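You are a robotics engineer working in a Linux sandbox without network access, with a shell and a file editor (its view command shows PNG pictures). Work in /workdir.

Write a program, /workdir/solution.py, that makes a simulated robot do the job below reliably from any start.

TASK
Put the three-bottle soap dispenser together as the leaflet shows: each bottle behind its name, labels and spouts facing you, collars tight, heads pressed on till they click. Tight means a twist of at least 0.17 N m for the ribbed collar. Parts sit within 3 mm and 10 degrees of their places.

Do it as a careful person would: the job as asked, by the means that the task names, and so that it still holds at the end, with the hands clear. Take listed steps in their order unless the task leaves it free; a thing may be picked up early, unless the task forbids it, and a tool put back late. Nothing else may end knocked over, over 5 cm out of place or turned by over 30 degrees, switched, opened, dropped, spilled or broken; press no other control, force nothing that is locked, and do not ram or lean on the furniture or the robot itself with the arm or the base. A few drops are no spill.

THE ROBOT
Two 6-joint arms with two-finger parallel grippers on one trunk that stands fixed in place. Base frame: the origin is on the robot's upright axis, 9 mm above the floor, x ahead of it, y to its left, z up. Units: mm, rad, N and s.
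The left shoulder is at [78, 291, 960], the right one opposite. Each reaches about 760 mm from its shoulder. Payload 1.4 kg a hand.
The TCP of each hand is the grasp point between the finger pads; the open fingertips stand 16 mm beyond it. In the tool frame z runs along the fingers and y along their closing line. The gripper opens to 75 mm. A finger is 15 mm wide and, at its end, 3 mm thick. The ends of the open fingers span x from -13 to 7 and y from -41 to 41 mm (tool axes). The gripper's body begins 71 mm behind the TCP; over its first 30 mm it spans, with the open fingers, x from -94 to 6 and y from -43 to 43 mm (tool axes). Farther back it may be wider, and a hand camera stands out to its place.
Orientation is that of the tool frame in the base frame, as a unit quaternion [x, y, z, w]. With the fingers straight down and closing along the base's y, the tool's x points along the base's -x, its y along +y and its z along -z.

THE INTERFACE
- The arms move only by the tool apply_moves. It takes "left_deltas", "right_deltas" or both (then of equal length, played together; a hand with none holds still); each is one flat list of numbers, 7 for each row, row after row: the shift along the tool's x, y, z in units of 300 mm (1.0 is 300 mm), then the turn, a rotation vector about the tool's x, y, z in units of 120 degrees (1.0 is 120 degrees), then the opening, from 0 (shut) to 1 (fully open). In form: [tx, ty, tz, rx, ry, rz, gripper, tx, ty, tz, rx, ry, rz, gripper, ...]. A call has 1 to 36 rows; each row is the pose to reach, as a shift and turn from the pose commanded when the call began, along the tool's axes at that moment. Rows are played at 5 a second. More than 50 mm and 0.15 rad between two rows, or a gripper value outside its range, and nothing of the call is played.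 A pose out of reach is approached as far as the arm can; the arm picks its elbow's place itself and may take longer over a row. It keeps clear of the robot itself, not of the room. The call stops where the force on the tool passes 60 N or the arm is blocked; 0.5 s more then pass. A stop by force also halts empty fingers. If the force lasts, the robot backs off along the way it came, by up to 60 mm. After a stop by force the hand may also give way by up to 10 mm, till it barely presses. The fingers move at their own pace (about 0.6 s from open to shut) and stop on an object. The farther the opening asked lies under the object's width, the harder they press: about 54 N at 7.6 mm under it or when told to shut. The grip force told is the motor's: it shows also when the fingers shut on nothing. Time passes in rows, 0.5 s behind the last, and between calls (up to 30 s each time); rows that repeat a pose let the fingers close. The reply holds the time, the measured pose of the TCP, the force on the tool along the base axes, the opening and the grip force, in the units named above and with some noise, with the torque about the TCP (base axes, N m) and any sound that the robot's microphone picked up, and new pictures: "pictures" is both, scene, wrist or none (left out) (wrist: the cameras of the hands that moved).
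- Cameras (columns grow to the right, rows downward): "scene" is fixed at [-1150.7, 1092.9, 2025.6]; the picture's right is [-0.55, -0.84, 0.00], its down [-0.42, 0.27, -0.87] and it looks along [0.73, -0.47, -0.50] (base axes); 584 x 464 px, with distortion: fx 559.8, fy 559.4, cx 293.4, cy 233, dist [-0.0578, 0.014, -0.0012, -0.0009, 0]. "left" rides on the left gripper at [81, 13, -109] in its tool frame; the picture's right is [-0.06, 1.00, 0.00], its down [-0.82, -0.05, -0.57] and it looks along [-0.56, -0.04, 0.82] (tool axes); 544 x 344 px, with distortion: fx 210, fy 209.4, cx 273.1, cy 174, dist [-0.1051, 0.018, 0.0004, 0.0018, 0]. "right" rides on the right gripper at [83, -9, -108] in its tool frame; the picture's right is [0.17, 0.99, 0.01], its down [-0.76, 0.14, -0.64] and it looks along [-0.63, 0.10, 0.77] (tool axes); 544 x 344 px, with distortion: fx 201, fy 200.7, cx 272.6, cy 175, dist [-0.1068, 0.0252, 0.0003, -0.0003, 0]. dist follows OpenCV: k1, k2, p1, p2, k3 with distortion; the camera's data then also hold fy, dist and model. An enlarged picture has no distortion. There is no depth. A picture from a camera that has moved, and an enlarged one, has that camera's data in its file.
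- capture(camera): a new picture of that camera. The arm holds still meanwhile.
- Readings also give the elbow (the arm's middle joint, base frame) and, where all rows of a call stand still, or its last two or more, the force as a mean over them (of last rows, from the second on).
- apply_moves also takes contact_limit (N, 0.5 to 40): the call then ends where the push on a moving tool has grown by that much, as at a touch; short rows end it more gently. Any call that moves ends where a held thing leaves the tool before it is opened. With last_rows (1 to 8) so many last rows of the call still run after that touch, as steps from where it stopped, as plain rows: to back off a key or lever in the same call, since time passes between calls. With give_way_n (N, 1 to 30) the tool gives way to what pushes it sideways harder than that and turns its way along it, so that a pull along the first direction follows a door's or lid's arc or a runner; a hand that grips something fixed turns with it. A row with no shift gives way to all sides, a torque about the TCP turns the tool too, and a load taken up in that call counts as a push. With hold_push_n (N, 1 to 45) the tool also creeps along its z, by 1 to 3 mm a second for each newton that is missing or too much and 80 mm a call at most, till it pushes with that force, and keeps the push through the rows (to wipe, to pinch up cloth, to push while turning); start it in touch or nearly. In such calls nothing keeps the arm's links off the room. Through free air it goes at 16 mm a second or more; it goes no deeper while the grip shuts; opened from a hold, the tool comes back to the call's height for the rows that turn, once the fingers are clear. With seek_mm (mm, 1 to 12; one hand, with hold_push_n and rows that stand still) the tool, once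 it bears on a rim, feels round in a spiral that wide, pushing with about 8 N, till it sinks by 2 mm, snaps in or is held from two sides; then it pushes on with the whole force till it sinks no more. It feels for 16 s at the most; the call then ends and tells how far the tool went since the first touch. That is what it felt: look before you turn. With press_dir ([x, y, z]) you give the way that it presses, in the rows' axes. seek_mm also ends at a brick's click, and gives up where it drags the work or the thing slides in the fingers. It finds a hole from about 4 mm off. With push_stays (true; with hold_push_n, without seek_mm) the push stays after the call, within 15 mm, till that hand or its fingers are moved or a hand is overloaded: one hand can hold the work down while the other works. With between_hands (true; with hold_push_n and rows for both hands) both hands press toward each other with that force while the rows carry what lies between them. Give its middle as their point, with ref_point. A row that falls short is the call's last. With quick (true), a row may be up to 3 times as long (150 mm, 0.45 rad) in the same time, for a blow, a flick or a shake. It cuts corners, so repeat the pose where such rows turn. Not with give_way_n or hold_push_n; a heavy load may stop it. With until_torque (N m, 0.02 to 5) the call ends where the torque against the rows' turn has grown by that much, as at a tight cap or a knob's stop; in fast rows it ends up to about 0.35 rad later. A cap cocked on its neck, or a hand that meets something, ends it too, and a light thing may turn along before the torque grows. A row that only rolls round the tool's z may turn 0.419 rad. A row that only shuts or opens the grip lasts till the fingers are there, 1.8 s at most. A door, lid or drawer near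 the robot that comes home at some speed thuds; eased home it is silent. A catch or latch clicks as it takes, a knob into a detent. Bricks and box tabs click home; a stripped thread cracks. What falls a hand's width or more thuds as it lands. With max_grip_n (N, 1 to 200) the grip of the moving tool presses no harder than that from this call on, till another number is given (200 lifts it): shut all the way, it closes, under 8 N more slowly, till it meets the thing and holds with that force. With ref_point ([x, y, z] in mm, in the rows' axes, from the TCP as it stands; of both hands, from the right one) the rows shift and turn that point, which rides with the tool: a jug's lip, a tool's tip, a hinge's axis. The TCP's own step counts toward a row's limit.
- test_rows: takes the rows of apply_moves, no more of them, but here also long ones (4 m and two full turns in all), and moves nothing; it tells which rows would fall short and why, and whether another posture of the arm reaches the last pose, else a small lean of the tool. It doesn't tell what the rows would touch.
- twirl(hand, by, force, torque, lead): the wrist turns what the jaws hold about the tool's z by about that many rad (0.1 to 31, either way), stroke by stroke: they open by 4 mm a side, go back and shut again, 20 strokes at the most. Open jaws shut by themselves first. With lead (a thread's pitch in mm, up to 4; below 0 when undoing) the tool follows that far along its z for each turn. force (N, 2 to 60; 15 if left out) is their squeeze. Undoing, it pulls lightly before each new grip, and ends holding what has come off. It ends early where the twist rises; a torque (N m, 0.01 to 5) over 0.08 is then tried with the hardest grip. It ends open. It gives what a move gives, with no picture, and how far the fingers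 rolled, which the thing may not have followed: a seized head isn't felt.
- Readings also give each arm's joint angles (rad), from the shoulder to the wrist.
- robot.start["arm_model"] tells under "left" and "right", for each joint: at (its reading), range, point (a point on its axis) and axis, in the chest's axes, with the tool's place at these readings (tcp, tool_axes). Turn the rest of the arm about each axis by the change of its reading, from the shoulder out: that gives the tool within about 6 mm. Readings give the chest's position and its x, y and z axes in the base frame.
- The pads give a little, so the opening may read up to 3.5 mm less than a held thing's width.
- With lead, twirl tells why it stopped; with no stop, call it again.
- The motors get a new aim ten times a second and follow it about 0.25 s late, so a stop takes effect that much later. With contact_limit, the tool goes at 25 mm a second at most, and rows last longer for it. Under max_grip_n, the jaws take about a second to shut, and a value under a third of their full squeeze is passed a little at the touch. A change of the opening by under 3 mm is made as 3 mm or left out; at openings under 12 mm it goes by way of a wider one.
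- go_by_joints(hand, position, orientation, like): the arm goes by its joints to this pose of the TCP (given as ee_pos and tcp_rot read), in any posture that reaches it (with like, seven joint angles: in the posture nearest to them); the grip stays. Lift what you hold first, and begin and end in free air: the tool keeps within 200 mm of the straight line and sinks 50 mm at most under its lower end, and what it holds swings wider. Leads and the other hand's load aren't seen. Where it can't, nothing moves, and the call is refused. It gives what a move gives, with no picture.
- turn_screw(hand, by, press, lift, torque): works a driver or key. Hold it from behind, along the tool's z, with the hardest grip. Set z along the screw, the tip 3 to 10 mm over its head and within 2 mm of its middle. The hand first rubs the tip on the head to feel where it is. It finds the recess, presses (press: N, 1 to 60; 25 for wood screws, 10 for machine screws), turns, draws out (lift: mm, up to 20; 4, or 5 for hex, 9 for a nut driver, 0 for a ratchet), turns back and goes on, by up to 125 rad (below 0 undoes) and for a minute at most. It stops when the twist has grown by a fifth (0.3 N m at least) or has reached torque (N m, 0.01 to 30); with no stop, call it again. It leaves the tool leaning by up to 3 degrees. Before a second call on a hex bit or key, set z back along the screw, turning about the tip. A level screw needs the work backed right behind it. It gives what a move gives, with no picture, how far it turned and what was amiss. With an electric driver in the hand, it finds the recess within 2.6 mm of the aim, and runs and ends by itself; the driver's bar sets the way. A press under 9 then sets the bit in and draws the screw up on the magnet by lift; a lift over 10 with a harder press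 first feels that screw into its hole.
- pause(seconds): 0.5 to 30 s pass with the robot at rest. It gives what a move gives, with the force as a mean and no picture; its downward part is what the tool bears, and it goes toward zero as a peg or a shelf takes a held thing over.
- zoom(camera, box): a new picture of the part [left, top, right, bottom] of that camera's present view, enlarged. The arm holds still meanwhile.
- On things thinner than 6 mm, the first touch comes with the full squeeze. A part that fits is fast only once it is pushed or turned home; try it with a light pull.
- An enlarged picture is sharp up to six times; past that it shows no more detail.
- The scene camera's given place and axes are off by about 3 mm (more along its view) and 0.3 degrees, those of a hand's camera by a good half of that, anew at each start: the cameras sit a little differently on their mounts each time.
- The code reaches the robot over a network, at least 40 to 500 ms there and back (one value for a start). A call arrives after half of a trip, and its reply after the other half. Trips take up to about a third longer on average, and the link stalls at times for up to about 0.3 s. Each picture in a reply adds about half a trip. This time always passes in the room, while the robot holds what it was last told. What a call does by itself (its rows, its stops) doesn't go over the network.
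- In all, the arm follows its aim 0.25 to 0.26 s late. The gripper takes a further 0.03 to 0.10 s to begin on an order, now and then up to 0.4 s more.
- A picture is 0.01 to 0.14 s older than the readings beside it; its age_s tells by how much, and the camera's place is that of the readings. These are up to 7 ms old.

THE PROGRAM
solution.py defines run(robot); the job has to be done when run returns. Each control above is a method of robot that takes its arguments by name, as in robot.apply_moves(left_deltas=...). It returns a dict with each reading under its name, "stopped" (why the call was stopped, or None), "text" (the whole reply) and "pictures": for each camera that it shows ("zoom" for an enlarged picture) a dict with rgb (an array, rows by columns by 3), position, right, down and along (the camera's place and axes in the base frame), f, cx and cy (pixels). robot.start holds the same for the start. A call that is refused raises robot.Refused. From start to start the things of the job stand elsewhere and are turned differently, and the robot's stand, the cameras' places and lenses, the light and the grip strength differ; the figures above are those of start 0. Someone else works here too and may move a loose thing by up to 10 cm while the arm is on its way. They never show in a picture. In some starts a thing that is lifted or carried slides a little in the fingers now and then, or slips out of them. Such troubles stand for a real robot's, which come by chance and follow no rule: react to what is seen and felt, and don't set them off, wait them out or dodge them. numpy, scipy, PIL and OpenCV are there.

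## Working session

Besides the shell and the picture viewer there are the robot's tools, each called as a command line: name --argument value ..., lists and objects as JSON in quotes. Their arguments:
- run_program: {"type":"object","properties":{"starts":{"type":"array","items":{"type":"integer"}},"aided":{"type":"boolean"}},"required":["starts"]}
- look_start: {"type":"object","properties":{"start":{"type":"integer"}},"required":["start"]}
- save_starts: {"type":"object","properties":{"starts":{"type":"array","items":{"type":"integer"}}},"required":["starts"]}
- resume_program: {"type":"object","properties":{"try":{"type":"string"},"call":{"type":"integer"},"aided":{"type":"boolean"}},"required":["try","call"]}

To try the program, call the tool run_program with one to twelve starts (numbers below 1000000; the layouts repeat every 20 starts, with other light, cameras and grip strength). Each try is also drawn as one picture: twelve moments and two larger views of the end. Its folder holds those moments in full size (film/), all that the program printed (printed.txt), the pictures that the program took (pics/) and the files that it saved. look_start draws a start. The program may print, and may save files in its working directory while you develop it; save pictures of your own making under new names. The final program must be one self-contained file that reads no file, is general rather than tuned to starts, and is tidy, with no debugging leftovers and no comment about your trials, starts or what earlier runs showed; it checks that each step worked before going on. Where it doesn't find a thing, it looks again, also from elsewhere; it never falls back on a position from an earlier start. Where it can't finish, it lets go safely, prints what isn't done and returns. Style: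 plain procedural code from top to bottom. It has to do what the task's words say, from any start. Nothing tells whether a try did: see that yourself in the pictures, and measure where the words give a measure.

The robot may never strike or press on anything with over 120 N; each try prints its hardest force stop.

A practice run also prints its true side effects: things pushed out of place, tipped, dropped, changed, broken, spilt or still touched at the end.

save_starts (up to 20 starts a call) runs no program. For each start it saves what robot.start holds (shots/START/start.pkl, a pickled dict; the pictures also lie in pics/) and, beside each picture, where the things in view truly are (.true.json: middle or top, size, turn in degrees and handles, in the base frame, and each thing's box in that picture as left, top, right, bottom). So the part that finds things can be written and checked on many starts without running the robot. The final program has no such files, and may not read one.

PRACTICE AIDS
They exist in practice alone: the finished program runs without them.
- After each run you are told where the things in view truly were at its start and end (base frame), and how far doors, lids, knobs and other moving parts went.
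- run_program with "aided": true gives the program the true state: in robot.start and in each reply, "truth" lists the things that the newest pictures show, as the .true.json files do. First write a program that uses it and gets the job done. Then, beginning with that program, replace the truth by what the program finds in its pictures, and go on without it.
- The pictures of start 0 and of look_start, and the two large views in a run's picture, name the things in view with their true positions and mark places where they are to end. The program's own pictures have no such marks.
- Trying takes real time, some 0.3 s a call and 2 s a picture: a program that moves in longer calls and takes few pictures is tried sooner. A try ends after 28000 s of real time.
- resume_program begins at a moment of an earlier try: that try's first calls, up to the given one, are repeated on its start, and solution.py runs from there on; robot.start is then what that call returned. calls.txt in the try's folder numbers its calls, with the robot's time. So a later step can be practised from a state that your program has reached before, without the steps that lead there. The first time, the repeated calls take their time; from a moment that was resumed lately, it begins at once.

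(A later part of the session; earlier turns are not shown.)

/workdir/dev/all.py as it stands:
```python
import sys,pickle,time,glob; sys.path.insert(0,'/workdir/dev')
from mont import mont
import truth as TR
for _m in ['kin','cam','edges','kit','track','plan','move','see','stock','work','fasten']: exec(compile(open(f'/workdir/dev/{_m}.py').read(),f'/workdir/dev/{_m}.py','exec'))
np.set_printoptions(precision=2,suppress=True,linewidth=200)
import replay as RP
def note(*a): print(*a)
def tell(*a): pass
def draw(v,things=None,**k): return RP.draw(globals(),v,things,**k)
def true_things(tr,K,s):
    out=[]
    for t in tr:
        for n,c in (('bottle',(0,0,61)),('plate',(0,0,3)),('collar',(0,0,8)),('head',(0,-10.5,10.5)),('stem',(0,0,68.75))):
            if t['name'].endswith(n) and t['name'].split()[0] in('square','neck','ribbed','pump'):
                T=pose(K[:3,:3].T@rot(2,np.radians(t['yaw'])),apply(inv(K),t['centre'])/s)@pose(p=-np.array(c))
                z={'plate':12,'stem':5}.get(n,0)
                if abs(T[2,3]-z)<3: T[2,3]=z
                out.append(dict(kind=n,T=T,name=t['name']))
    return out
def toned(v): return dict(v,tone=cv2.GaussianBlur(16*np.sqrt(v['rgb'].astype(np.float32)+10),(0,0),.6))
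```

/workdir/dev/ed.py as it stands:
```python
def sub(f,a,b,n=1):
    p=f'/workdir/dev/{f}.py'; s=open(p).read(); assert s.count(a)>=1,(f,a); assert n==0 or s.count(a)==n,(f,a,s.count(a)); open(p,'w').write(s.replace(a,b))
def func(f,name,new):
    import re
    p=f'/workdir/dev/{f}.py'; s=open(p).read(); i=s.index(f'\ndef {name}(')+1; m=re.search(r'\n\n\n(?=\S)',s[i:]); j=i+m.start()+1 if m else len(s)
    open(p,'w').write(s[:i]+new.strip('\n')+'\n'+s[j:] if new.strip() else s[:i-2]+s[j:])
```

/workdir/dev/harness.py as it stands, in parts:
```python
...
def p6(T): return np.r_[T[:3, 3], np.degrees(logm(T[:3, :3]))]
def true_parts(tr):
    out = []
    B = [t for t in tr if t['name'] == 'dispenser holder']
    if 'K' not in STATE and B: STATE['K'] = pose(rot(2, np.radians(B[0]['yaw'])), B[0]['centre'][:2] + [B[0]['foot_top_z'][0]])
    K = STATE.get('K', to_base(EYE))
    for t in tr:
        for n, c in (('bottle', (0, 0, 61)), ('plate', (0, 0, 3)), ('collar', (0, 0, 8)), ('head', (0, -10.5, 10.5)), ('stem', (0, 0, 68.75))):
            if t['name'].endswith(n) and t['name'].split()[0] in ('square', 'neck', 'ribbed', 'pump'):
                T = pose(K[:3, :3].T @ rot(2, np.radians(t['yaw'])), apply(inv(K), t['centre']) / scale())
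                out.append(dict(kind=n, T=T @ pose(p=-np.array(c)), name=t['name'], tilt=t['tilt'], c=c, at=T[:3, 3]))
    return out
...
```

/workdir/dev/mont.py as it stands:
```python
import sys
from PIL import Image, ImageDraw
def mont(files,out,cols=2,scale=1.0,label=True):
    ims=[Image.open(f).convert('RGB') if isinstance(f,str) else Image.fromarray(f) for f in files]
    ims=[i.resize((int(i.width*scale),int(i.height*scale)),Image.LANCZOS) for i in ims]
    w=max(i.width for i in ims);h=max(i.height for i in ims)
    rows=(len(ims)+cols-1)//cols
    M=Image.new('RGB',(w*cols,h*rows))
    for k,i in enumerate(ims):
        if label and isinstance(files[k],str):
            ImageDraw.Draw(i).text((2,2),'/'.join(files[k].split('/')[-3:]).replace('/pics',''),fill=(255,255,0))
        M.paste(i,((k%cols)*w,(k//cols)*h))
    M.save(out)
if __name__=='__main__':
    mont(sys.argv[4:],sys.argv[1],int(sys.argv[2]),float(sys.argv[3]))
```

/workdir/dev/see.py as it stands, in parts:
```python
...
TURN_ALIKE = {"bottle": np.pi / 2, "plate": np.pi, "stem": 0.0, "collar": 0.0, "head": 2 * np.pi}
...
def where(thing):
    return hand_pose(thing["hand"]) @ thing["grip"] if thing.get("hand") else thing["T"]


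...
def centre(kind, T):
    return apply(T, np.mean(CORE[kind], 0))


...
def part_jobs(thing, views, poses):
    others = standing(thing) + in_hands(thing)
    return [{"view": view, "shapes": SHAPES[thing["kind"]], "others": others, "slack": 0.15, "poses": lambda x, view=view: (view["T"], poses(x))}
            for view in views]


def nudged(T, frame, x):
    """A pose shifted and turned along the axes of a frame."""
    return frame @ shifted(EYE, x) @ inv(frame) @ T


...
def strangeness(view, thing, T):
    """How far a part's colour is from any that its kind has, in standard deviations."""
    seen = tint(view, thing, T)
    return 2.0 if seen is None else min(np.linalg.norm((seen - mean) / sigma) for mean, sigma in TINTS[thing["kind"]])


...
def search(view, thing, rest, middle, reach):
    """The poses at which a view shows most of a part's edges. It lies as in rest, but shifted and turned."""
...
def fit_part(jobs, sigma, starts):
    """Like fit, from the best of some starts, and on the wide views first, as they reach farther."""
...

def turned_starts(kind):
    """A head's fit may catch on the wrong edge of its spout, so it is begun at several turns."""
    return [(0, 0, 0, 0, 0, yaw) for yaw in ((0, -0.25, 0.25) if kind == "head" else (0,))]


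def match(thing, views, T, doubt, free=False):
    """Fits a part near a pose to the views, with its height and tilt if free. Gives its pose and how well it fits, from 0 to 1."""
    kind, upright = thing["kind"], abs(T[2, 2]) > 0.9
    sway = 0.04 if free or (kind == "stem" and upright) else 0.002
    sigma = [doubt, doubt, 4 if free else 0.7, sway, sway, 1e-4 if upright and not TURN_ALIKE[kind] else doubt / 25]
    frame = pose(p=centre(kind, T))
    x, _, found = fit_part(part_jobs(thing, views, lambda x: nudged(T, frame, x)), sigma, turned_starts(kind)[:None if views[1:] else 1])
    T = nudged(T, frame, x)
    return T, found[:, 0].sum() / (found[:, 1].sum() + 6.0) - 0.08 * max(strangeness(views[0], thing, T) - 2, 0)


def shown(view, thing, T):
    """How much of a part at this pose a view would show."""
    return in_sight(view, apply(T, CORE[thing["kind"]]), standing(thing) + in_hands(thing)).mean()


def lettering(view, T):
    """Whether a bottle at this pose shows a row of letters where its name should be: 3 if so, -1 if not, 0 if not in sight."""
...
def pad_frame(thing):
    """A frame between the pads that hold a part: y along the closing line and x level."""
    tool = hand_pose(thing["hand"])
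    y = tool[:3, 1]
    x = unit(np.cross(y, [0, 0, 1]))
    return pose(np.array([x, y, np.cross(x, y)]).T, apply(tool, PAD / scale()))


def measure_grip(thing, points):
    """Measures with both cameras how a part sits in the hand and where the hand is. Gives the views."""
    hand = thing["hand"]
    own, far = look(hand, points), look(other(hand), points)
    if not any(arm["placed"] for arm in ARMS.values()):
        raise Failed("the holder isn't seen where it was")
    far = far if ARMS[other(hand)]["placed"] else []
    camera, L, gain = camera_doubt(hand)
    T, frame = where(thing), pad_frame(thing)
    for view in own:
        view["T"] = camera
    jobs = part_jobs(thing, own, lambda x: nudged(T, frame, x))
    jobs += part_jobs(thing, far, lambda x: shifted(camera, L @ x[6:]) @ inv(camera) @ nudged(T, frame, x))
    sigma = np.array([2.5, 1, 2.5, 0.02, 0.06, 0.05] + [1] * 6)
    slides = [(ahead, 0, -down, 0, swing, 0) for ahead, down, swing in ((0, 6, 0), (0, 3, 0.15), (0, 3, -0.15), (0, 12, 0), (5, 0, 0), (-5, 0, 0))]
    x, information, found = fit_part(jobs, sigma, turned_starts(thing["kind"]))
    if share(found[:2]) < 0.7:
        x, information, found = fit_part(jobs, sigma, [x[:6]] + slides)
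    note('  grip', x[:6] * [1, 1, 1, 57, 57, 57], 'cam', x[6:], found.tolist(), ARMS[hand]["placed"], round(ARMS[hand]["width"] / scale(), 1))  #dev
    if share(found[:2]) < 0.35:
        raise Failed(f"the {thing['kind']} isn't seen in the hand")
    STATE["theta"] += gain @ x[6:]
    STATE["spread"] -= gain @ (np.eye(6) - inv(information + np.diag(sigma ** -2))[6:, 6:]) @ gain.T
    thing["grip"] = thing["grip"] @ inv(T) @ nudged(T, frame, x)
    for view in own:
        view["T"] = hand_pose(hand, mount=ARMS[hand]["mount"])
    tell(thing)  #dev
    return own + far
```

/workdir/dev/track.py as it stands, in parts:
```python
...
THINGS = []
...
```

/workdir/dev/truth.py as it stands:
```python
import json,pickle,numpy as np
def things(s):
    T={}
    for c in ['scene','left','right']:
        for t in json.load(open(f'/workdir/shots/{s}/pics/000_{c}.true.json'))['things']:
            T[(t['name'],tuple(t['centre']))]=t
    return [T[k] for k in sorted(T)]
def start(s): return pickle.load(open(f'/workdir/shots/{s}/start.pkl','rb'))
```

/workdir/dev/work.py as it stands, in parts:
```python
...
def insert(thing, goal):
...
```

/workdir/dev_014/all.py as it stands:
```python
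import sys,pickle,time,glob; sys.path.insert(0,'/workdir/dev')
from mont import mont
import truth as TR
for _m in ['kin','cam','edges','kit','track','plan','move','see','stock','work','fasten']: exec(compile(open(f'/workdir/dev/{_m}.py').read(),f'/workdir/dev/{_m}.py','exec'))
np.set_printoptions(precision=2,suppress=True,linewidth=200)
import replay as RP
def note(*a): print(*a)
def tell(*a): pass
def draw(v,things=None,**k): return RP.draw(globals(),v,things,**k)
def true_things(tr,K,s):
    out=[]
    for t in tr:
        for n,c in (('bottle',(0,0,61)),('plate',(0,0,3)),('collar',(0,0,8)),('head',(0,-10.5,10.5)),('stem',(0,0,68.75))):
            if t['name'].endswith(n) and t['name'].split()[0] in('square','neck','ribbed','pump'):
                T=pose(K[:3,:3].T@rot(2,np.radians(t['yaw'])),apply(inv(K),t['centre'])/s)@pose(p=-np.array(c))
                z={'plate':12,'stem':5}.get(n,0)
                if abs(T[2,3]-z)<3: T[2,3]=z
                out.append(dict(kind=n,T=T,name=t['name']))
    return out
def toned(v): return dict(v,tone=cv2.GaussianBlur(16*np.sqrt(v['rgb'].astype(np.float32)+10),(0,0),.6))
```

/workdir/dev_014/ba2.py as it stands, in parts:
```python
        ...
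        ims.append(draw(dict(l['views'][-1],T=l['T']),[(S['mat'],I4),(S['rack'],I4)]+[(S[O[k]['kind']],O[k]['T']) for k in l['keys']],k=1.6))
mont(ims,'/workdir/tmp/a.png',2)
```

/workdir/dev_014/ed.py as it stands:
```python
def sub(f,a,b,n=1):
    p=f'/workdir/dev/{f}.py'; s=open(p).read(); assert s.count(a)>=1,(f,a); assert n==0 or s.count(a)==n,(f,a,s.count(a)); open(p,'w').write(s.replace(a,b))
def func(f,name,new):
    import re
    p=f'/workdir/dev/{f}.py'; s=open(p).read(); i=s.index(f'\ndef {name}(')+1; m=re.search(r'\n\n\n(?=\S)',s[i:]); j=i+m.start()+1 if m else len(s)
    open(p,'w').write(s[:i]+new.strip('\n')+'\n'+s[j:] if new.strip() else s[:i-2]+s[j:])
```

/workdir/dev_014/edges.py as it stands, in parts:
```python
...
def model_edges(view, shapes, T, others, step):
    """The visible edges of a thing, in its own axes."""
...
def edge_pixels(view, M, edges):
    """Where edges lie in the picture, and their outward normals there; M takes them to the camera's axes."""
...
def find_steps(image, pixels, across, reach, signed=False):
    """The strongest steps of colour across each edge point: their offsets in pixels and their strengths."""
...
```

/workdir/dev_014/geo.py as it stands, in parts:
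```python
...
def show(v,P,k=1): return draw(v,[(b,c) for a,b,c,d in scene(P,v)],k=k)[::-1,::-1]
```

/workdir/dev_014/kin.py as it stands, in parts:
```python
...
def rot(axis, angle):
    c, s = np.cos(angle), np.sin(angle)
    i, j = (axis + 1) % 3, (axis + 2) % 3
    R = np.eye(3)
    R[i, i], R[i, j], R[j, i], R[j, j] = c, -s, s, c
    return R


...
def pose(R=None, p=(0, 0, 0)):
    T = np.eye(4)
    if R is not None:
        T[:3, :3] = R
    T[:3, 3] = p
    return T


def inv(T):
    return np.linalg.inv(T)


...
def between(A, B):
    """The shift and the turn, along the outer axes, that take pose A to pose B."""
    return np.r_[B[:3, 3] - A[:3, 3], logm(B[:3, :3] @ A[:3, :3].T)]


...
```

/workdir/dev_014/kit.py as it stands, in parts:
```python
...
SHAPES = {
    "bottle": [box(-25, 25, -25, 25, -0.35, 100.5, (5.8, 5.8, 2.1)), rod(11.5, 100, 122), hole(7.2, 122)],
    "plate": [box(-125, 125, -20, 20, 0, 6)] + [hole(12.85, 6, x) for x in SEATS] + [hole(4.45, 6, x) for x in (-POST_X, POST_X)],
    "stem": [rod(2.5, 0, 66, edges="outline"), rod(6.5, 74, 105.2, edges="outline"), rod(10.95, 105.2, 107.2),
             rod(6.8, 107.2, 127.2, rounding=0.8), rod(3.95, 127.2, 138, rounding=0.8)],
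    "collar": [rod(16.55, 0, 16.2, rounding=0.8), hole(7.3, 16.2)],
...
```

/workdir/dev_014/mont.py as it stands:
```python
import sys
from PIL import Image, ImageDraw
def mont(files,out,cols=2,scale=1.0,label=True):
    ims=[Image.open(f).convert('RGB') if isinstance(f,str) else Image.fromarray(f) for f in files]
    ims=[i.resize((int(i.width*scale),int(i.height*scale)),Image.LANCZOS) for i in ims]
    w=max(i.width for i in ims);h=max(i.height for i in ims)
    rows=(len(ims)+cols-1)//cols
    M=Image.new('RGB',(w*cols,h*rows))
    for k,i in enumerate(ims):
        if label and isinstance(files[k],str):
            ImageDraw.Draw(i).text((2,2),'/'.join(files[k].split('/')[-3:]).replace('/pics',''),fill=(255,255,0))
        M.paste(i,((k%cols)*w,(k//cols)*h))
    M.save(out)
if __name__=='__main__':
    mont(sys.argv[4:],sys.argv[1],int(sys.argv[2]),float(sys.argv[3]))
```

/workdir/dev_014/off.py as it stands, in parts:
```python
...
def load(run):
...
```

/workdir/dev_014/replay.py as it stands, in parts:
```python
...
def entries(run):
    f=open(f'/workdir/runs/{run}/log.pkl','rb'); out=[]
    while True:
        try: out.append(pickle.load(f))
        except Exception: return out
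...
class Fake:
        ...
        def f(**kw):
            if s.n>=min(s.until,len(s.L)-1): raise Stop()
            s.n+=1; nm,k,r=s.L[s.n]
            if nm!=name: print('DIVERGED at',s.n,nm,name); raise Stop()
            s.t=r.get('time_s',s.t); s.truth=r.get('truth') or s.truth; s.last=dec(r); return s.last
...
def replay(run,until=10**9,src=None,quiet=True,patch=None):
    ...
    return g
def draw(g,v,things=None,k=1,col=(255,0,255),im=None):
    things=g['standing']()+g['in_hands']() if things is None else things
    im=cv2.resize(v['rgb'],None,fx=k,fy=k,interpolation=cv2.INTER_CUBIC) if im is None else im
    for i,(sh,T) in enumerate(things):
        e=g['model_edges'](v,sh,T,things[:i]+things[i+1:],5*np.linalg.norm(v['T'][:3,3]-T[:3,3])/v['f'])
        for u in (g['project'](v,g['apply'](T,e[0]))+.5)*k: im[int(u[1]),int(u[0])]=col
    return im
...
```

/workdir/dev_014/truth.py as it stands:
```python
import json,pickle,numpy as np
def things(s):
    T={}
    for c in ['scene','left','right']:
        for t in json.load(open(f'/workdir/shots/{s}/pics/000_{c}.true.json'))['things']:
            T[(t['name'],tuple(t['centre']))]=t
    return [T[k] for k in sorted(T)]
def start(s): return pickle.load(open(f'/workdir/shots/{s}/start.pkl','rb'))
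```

```bash
cd /workdir && python3 - <<'E'
import sys; sys.path.insert(0,'dev')
from ed import *
sub('replay',"def draw(",'''def upto(run,until,quiet=True,patch=None,src=None):
    import glob
    n=max(k for k in (int(f.split('cp_')[1][:-4]) for f in glob.glob(f'/workdir/runs/{run}/cp_*.pkl')) if k<=until)
    def p(g):
        def reset(r):
            s,a,t=pickle.load(open(f'/workdir/runs/{run}/cp_{n}.pkl','rb')); g['STATE'].update(s,robot=r); g['ARMS'].update(a); g['THINGS'][:]=t; r.n=n
        g['reset']=reset; g['begin']=lambda:None
        if patch: patch(g)
    return replay(run,until,src,quiet,p)
def draw(''')
E
cat > tmp/h.py <<'E'
import sys,re,pickle; sys.path.insert(0,'dev')
from replay import *
from multiprocessing import Pool
def one(run):
    N=open(f'runs/{run}/notes.txt').read(); m=re.search(r'\[(\d+) .*STEP right head',N)
    if not m: return []
    out=[]
    def patch(g):
        m0=g['match']
        def match(thing,views,T,doubt,free=False):
            r=m0(thing,views,T,doubt,free)
            if thing['kind']=='head' and len(views)>1:
                c=[t for t in g['true_parts'](g['STATE']['robot'].truth) if t['kind']=='head']
                if c:
                    t=min(c,key=lambda t:np.linalg.norm(t['T'][:3,3]-T[:3,3]))
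                    out.append(dict(run=run,n=g['STATE']['robot'].n,views=[{k:x for k,x in v.items() if k!='tone'} for v in views],T=T.copy(),doubt=doubt,free=free,true=t['T'],res=r,things=pickle.loads(pickle.dumps([x for x in g['THINGS'] if x is not thing]))))
            return r
        g['match']=match
        r0=g['reset']
        def reset(r): r0(r); r.until=10**9
        g['reset']=reset
    upto(run,int(m.group(1)),patch=patch); return out
R=sum(Pool(2).map(one,[f'015_start{s}' for s in (201,202,203,204,206,210,215,219)],1),[])
pickle.dump(R,open('tmp/heads.pkl','wb')); print(len(R))
E
time python3 tmp/h.py | tail -3
```

```text
Trouble with the middle head: the head isn't where it was
The dispenser is put together.
112
real	1m58.466s
user	3m46.999s
sys	0m1.622s
```

```bash
cd /workdir && cat > tmp/h2.py <<'E'
import sys; sys.path.insert(0,'dev')
from all import *
R=pickle.load(open('tmp/heads.pkl','rb')); ims=[]
for i,r in enumerate(R):
    e=between(r['true'],r['res'][0]); e0=between(r['true'],r['T'])
    if np.linalg.norm(e0[:3])<25 and (abs(e[5])>.07 or r['res'][1]<.55):
        print(i,r['run'],r['n'],r['doubt'],r['free'],(e0*[1,1,1,57,57,57]).round(0),(e*[1,1,1,57,57,57]).round(0),round(r['res'][1],2))
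        v=r['views'][1]; im=draw(v,[(SHAPES['head'],r['res'][0])]); im=np.where((cv2.dilate((im==(255,0,255)).all(2).astype(np.uint8),np.ones((2,2)))>0)[...,None],np.uint8([255,0,255]),im); cv2.putText(im,str(i),(3,24),0,.9,(255,255,0),2); ims.append(im)
mont(ims[:20],'tmp/a.png',4,.7)
E
rm -f tmp/a.png; python3 tmp/h2.py
```

```text
2 015_start201 591 2 True [ -1.   0.  -0.   0.   0. -10.] [ -1.   1.  -0.   0.   1. -10.] 0.64
11 015_start201 692 2 True [-0. -1. -0.  0.  0. 18.] [-0.  0.  0. -0. -0. 16.] 0.66
18 015_start202 680 2 False [ 0. -2.  1.  0. -0. -6.] [-0. -2.  1.  0. -0. -8.] 0.66
27 015_start202 787 2 True [-0.  0.  0.  0.  0. 17.] [-0. -0.  1. -1.  1. 17.] 0.66
30 015_start203 624 2 True [ 1.  0.  0.  0.  0. -9.] [ -0.  -0.   0.   1.   2. -11.] 0.58
39 015_start203 733 2 True [-0.  0.  0.  0.  0. 16.] [ 1.  0.  1.  0. -1. 18.] 0.62
55 015_start204 661 2 True [ 0. -1. -1.  0.  0. 17.] [ 1.  0. -1. -1. -0. 18.] 0.59
69 015_start206 680 2 True [ 1. -1. -0.  0.  0. 18.] [ 1. -0.  0. -0.  0. 17.] 0.66
83 015_start210 740 2 True [ 1.  1. -0.  0.  0. 16.] [ 1.  0.  1. -0. -1. 19.] 0.69
94 015_start215 711 5 False [ 1. -2. -0.  0. -0. -0.] [ 1. -2. -0.  0. -0. -0.] 0.0
107 015_start219 691 2 True [-1.  1.  0.  0.  0. -8.] [ -1.   1.   1.   0.   1. -10.] 0.69
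111 015_start219 735 2 True [1. 1. 0. 0. 0. 8.] [-0.  1.  1. -0.  0. 10.] 0.69
```

View /workdir/tmp/a.png

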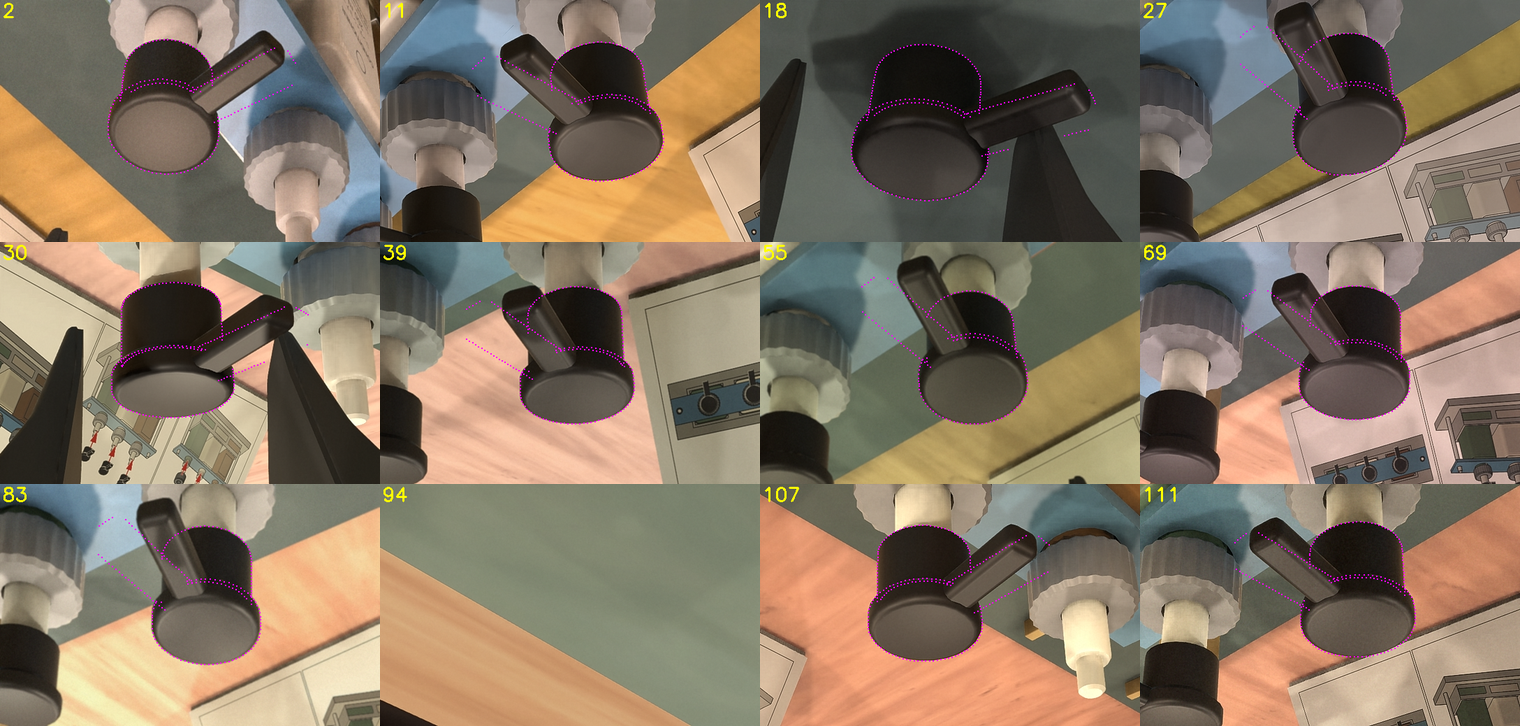

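```bash
cd /workdir && python3 - <<'E'
import sys; sys.path.insert(0,'dev')
from ed import *
func('see','turned_starts','''
def spout_turn(views, T):
    """The turn about its axis that lays a head's spout best on the edges of the views."""
    yaws = np.arange(-0.7, 0.71, 0.025)
    scores = -np.abs(yaws)
    for view in views:
        reach = int(0.5 * view["f"] / np.linalg.norm(view["T"][:3, 3] - T[:3, 3])) + 1
        for k, yaw in enumerate(yaws):
            turned = T @ pose(rot(2, yaw))
            edges = model_edges(view, SHAPES["head"][2:], turned, [(SHAPES["head"][:2], T)], 1.5)
            strength = find_steps(view["tone"], *edge_pixels(view, inv(view["T"]) @ turned, edges), reach)[1][:, 0]
            scores[k] += np.sum(strength ** 2 / (strength ** 2 + 9.0) - 0.5)
    return yaws[scores.argmax()]
''')
func('see','match','''
def match(thing, views, T, doubt, free=False):
    """Fits a part near a pose to the views, with its height and tilt if free. Gives its pose and how well it fits, from 0 to 1."""
    kind, upright = thing["kind"], abs(T[2, 2]) > 0.9
    sway = 0.04 if free or (kind == "stem" and upright) else 0.002
    sigma = [doubt, doubt, 4 if free else 0.7, sway, sway, 1e-4 if upright and not TURN_ALIKE[kind] else doubt / 25]

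    def refine(T):
        frame = pose(p=centre(kind, T))
        x, _, found = fit_part(part_jobs(thing, views, lambda x: nudged(T, frame, x)), sigma, [np.zeros(6)])
        return nudged(T, frame, x), found[:, 0].sum() / (found[:, 1].sum() + 6.0)

    T, quality = refine(T)
    if kind == "head" and views[1:]:
        T, quality = max((T, quality), refine(T @ pose(rot(2, spout_turn(views, T)))), key=lambda entry: entry[1])
    return T, quality - 0.08 * max(strangeness(views[0], thing, T) - 2, 0)
''')
sub('see','''    T, frame = where(thing), pad_frame(thing)
    for view in own:
        view["T"] = camera
''','''    for view in own:
        view["T"] = camera
    if thing["kind"] == "head":
        T, quality = match(thing, own, where(thing), 2, free=True)
        thing["grip"] = thing["grip"] @ pose(rot(2, between(where(thing), T)[5] * (quality > 0.55)))
    T, frame = where(thing), pad_frame(thing)
''')
sub('see','fit_part(jobs, sigma, turned_starts(thing["kind"]))','fit_part(jobs, sigma, [np.zeros(6)])')
E
cat > tmp/h3.py <<'E'
import sys; sys.path.insert(0,'dev')
from all import *
R=pickle.load(open('tmp/heads.pkl','rb')); E=[]
for i,r in enumerate(R):
    THINGS[:]=r['things']; t0=time.time(); T,q=match(dict(kind='head'),[toned(v) for v in r['views']],r['T'],r['doubt'],r['free'])
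    e=between(r['true'],T); e0=between(r['true'],r['T'])
    if np.linalg.norm(e0[:3])<25:
        E.append(e[5]*57)
        if (abs(e[5])>.05 or q<.6): print(i,r['run'],r['n'],r['doubt'],r['free'],(e0*[1,1,1,57,57,57]).round(0),(e*[1,1,1,57,57,57]).round(0),round(q,2),round(r['res'][1],2))
print(np.std(E),len(E),time.time()-t0)
E
python3 tmp/h3.py; sed -n '/STEP right head/,$p' runs/015_start215/notes.txt | grep -v -E "press|stem" | cut -c1-170 | head -70
```

```text
94 015_start215 711 5 False [ 1. -2. -0.  0. -0. -0.] [ 1. -2. -0.  0. -0. -0.] 0.0 0.0
0.4079147386389695 110 0.4400629997253418
[601 1265s 82c 38.0m] CHECKPOINT STEP right head
[601 1265s 85c 38.0m] PLAN head left cost 3.42 lean 0.7 True [ 424.32 -124.33   -0.31    0.01    0.    -93.16] [ 68.   0. 158.   0.   0.   0.]
[602 1275s 85c 38.1m]   TIGHT WAY left -13.929582837245585 [-74.54  -0.75 240.  ] [ 417.92 -126.27  240.  ]
[605 1277s 85c 38.2m]   again head [ 1.39 -0.4   0.02  0.   -0.   -0.05] quality 0.77
[605 1277s 85c 38.2m]   miss [ 347.56 -155.61 -206.12   -4.03   -4.      5.38] True
[609 1285s 87c 38.3m]   again head [ 0.01 -0.16  0.08  0.01  0.    0.18] quality 0.78
[609 1285s 87c 38.3m]   miss [ 175.86  -94.04 -169.76   -3.33   -4.17   -7.62] True
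[612 1298s 87c 38.5m]   closed 0.0 33.2 [12.25  1.99 75.74 -3.75  1.74 -4.51]
[612 1298s 87c 38.5m] TROUBLE the head isn't gripped
[612 1298s 87c 38.5m] CHECKPOINT STEP right head
[612 1298s 90c 38.5m] PLAN head left cost 2.27 lean 0.6 True [338.07 -97.39  -0.13   0.     0.   -78.55] [ 68.   0. 158.   0.   0.   0.]
[616 1309s 90c 38.7m]   again head [ 1.04 -1.01  0.71 -0.   -0.01 -0.43] quality 0.80
[616 1309s 90c 38.7m]   miss [ 31.31   1.46 -80.83  -0.68   0.46   3.26] True
[619 1314s 91c 38.8m]   again head [-0.05  0.01  0.01 -0.01  0.02  0.41] quality 0.86
[619 1314s 91c 38.8m]   miss [ 10.92  -0.74 -14.37  -0.54   0.11   1.35] True
[621 1320s 91c 38.8m]   closed 24.6 50.8 [-1.8  -1.66  7.6  -0.24  0.01 -0.43]
[627 1329s 92c 39.2m]   grip [ 0.16  1.38  0.6   0.38 -0.6   0.14] cam [ 0.03 -0.05 -0.35 -0.25 -0.01  0.02] [[43, 53], [118, 132], [5, 7], [47, 62]] True 24.6
[627 1329s 92c 39.2m]       true pump head [ 68.6    1.1  196.28   0.  ] tilt 1 ERR [ 0.52 -1.02 -0.05] -0.8
[628 1334s 92c 39.4m]   hover [-0.29  1.61 -2.29  0.06 -0.07  0.26]
[629 1337s 92c 39.5m]   hover [ 0.69  0.65 -1.3   0.25  0.08 -0.03]
[630 1340s 92c 39.7m]   hover [ 0.64 -0.27  0.35  0.05  0.07  0.03]
[631 1341s 92c 39.8m]   down 169.6 [ 0.42  2.69 -0.47  0.48 -0.13 -0.21] [ 3.7 -3.4  5.6]
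[632 1346s 92c 40.0m]   felt 169.6 [ 1.37 -0.75 -2.32 -0.1   0.13 -0.44] [-4.2  3.4  0.2]
[637 1354s 92c 40.5m]   shoved False [-1.73 -2.46  6.   -0.26  0.19  0.17] 23.0
[641 1362s 92c 41.0m] TEXT apply_moves ['heard: snap']
[643 1365s 92c 41.2m]   shoved True [-1.17 -1.27  0.94 -0.68  0.21 -0.07] 23.0
[650 1369s 93c 41.3m] CONFIRM head [-1.56 -0.42  0.56 -0.04 -0.24 -0.43] quality 0.78
[650 1369s 93c 41.3m]       true pump head [ 65.49   0.32 158.81   0.  ] tilt 0 ERR [ 1.14 -1.43 -0.24] -0.4
[650 1369s 93c 41.3m] CHECKPOINT STEP middle head
[650 1369s 96c 41.4m] PLAN head right cost 3.69 lean -0.0 False [ 211.42 -125.52   -0.08    0.01   -0.    156.45] [ 180. -115.    0.    0.    0.  -80.]
[654 1384s 96c 41.6m]   again head [ 0.33  0.37  0.07  0.01 -0.   -0.21] quality 0.84
[654 1384s 96c 41.6m]   miss [ -1.98  -3.88 -43.76  -0.6    0.43   0.39] True
[657 1389s 97c 41.7m]   again head [ 0.14 -0.18 -0.05  0.02  0.   -0.05] quality 0.84
[657 1389s 97c 41.7m]   miss [ 0.31  1.15 -0.51  0.25  0.06 -0.04] True
[658 1391s 97c 41.7m]   closed 24.6 51.0 [-1.13 -0.2   0.46 -0.12 -0.25  0.05]
[664 1399s 98c 42.0m]   grip [-0.28  0.14  0.11 -0.01 -1.35 -0.12] cam [-0.13  0.25  0.18  0.07  0.17 -0.12] [[17, 26], [111, 135], [2, 2], [11, 28]] True 24.6
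[664 1399s 98c 42.0m]       true pump head [ 180.22 -112.63   20.57  -80.  ] tilt 0 ERR [-0.14 -1.14  0.24] 0.1
[669 1408s 98c 42.2m] PLAN head left cost 1.48 lean 0.5 True [ 176.74 -112.84    0.      0.      0.    -80.  ] [  0.   0. 158.   0.   0.   0.]
[673 1419s 98c 42.3m]   again head [ 0.17  0.97  0.65 -0.    0.   -0.06] quality 0.80
[673 1419s 98c 42.3m]   miss [  1.53  -0.8  -44.54  -0.16  -0.16  -0.23] True
[676 1423s 99c 42.4m]   again head [-0.02  0.08 -0.08  0.   -0.02  0.13] quality 0.88
[676 1423s 99c 42.4m]   miss [ 2.78 -2.01  0.74 -0.16 -0.26 -0.21] True
[678 1428s 99c 42.5m]   closed 24.3 50.8 [-1.03  0.23 -0.62 -0.06 -0.02  0.07]
[684 1436s 100c 42.8m]   grip [ 0.68 -0.17  0.01 -0.15 -0.41 -0.34] cam [ 0.    0.04  0.03  0.02 -0.   -0.02] [[40, 46], [126, 136], [0, 0], [18, 18]] True 24.3
[684 1436s 100c 42.8m]       true pump head [  5.11  -0.42 185.57  -1.  ] tilt 0 ERR [ 0.41  0.03 -0.25] 0.4
[685 1441s 100c 42.9m]   hover [ 0.27  2.91 -0.07  0.13  0.16 -0.03]
[686 1444s 100c 43.1m]   hover [ 0.93 -0.87 -0.03  0.34 -0.06 -0.05]
[687 1446s 100c 43.2m]   down 169.6 [-0.48 -0.42 -1.84 -0.11 -0.1  -0.07] [-1.1  0.   1.7]
[688 1450s 100c 43.5m]   felt 169.6 [-1.23 -1.14 -1.64 -0.34  0.05  0.1 ] [ 3.4 -2.4  2.3]
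[693 1458s 100c 43.9m]   shoved False [-1.6  -2.21  6.   -0.1  -0.06  0.17] 22.7
[698 1467s 100c 44.5m] TEXT apply_moves ['heard: snap']
[700 1471s 100c 44.7m]   shoved True [-2.23 -2.52  0.1  -0.89  0.07  0.19] 22.7
[707 1475s 101c 44.8m] CONFIRM head [-2.   -1.56  0.35  0.   -0.03 -0.5 ] quality 0.80
[707 1475s 101c 44.8m]       true pump head [ -1.57  -0.93 158.78   0.  ] tilt 0 ERR [ 0.23  0.1  -0.43] -0.5
[707 1475s 101c 44.8m] CHECKPOINT STEP left head
[707 1475s 104c 44.9m] PLAN head left cost 2.86 lean 0.7 True [ 425.71 -124.89   -0.22    0.02    0.01  -93.03] [-68.   0. 158.   0.   0.   0.]
[708 1484s 104c 45.0m]   TIGHT WAY left -19.285414523596547 [  0.67  -9.02 240.  ] [ 419.75 -127.93  240.  ]
[711 1486s 104c 45.0m]   again head [0. 0. 0. 0. 0. 0.] quality 0.00
[711 1486s 104c 45.0m] LOST head [ 425.71 -124.89]
[711 1486s 104c 45.0m] TROUBLE the head isn't where it was
[711 1486s 104c 45.0m] CHECKPOINT STEP left head
[711 1486s 105c 45.0m]   TIGHT WAY left 11.042212391292022 [130.61  -2.76 360.  ] [-349.43 -370.83  360.  ]
[714 1501s 105c 45.2m] inspect right [ 420. -120.   40.] [ 433.4  -176.34  333.51] True
[715 1501s 108c 45.3m]   candidate head [ 423.97 -124.     -0.24    0.     -0.    -93.25] quality 0.74 0.88 [-0.62  0.15  0.01]
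[715 1501s 108c 45.3m]       true pump head [ 425.11 -122.42    0.21  -93.  ] tilt 0 ERR [-1.14 -1.54 -0.46] -0.2
[715 1501s 110c 45.3m] PLAN head left cost 2.84 lean 0.7 True [ 423.97 -124.     -0.24    0.     -0.    -93.25] [-68.   0. 158.   0.   0.   0.]
[716 1512s 111c 45.4m]   TIGHT WAY left -19.284331332740972 [-344.49 -353.09  268.36] [ 418.   -127.01  240.  ]
[720 1518s 111c 45.5m]   again head [ 1.4  -0.33  0.06  0.    0.   -0.11] quality 0.74
[720 1518s 111c 45.5m]   miss [ 281.37 -128.56 -231.34    4.45   -7.93  -30.41] True
[724 1524s 112c 45.7m]   again head [ 0.18 -0.06  0.13  0.   -0.    0.17] quality 0.82
```

```bash
cd /workdir && cat > dev/show.sh <<'E'
#!/bin/bash
# show.sh run from to [filter-out]
awk -v a=$2 -v b=$3 '{n=substr($1,2)+0} n>=a&&n<=b' /workdir/runs/$1/notes.txt | grep -v -E "${4:-zzzz}" | sed -E 's/ [0-9]+c [0-9.]+m\]/]/; s/ +/ /g; s/; the commanded pose.*//' | cut -c1-${W:-170}
E
chmod +x dev/show.sh; for s in 207 213; do echo == $s; grep -E "PLAN stem|SURP|UNPL|TROUB" runs/015_start$s/notes.txt | sed -E 's/ +/ /g' | cut -c1-170 | head -12; done; grep -h "PLAN stem" runs/015_*/notes.txt | awk '{print $7,$11,$9}' | tr '\n' ';'; python3 - <<'E'
import sys; sys.path.insert(0,'/workdir/dev')
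from replay import *
L=entries('015_start215'); print([l for l in L[602][2]['text'].split('\n') if not l.startswith(('left_','right_','chest'))], [k for k in L[602][2] if not k.startswith(('left_','right_'))])
E
```

```text
== 207
[159 316s 58c 9.6m] PLAN stem right cost 1.32 lean 0.9 True [349.66 112.14 5.1 1.03 -1.04 -0. ] [68. 0. 31.2 0. 0. 30. ]
[186 371s 62c 11.2m] PLAN stem right cost 1.70 lean 1.0 True [299.25 112.34 5. 0.44 -0.05 -0. ] [ 0. 0. 31.2 0. 0. 20. ]
[213 423s 65c 12.8m] PLAN stem right cost 2.37 lean 1.1 True [251.13 111.86 5.22 0.38 -0.07 -0. ] [-68. 0. 31.2 0. 0. 20. ]
[226 451s 66c 13.5m] UNPLACED right [5 6] False
[244 488s 70c 14.6m] TROUBLE the collar isn't where it was
[252 506s 75c 14.9m] TROUBLE a collar has been moved
[260 523s 80c 15.3m] TROUBLE a collar has been moved
[267 543s 85c 15.6m] SURPRISE left [-2.33 3.48 -2.55 -0.99 1.02 2.64] [-3.41 6.21 -2.21 0.01 0. 0.02] [313 342]
[268 543s 85c 15.6m] TROUBLE a collar has been moved
[277 573s 88c 16.0m] TROUBLE a collar has been moved
[367 816s 97c 23.4m] TROUBLE stopped in row 8 (left hand): the held thing left the tool; the commanded pose is now the measured one
== 213
[144 316s 45c 8.3m] PLAN stem right cost 1.76 lean 1.1 True [347.38 112.18 5.12 0.53 0.15 -0. ] [68. 0. 31.2 0. 0. 30. ]
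[171 375s 48c 9.9m] PLAN stem right cost 2.70 lean 1.2 True [298.68 111.84 5.18 0.51 0.22 -0. ] [ 0. 0. 31.2 0. 0. 10. ]
[197 430s 51c 11.5m] PLAN stem left cost 3.25 lean 1.0 True [250.99 112.25 5.24 0.56 0.19 -0. ] [-68. 0. 31.2 0. 0. -40. ]
[207 460s 52c 12.4m] TROUBLE stopped in row 12 (left hand): the force on the tool passed its limit at 60 N (the readings are from after the stop); the commanded pose is n
[211 467s 53c 12.9m] UNPLACED left [25 91] False
[213 467s 54c 13.1m] UNPLACED right [183 433] False
[223 501s 55c 14.6m] PLAN stem right cost 4.42 lean 1.4 True [293.26 156.79 5.1 -0.24 0.08 -0. ] [-68. 0. 31.2 0. 0. 0. ]
[227 516s 56c 15.1m] UNPLACED right [20 62] False
[227 516s 56c 15.1m] TROUBLE the stem isn't where it was
[229 523s 58c 15.3m] UNPLACED right [ 94 519] False
[231 529s 59c 15.4m] UNPLACED right [ 93 537] False
[233 535s 61c 15.5m] UNPLACED right [ 95 502] False
right 0.6 0.80;right 0.7 0.88;right 0.8 1.20;right 0.9 1.41;right 0.9 1.37;right 1.0 1.53;right 1.1 1.96;right 0.9 1.12;right 0.9 1.55;right 1.1 2.16;right 0.8 1.27;right 0.9 1.24;right 1.0 1.73;right 1.0 1.54;right 1.1 1.77;right 1.2 2.20;right 0.9 1.32;right 1.0 1.70;right 1.1 2.37;right 0.8 1.02;right 0.9 1.59;right 1.1 2.35;right 1.1 1.76;right 1.2 2.70;left 1.0 3.25;right 1.4 4.42;right 0.8 1.18;right 0.9 1.83;right 1.1 2.77;right 0.7 0.88;right 0.8 1.02;right 0.9 1.31;right 0.8 0.91;right 0.9 1.18;right 1.0 1.70;['time_s: 1274.6', "right joints allow a turn about the tool's z of: [3.665, -0.524]"] ['stopped', 'text', 'time_s', "right joints allow a turn about the tool's z of", 'chest position', 'chest axes', 'truth', 'pictures']
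```

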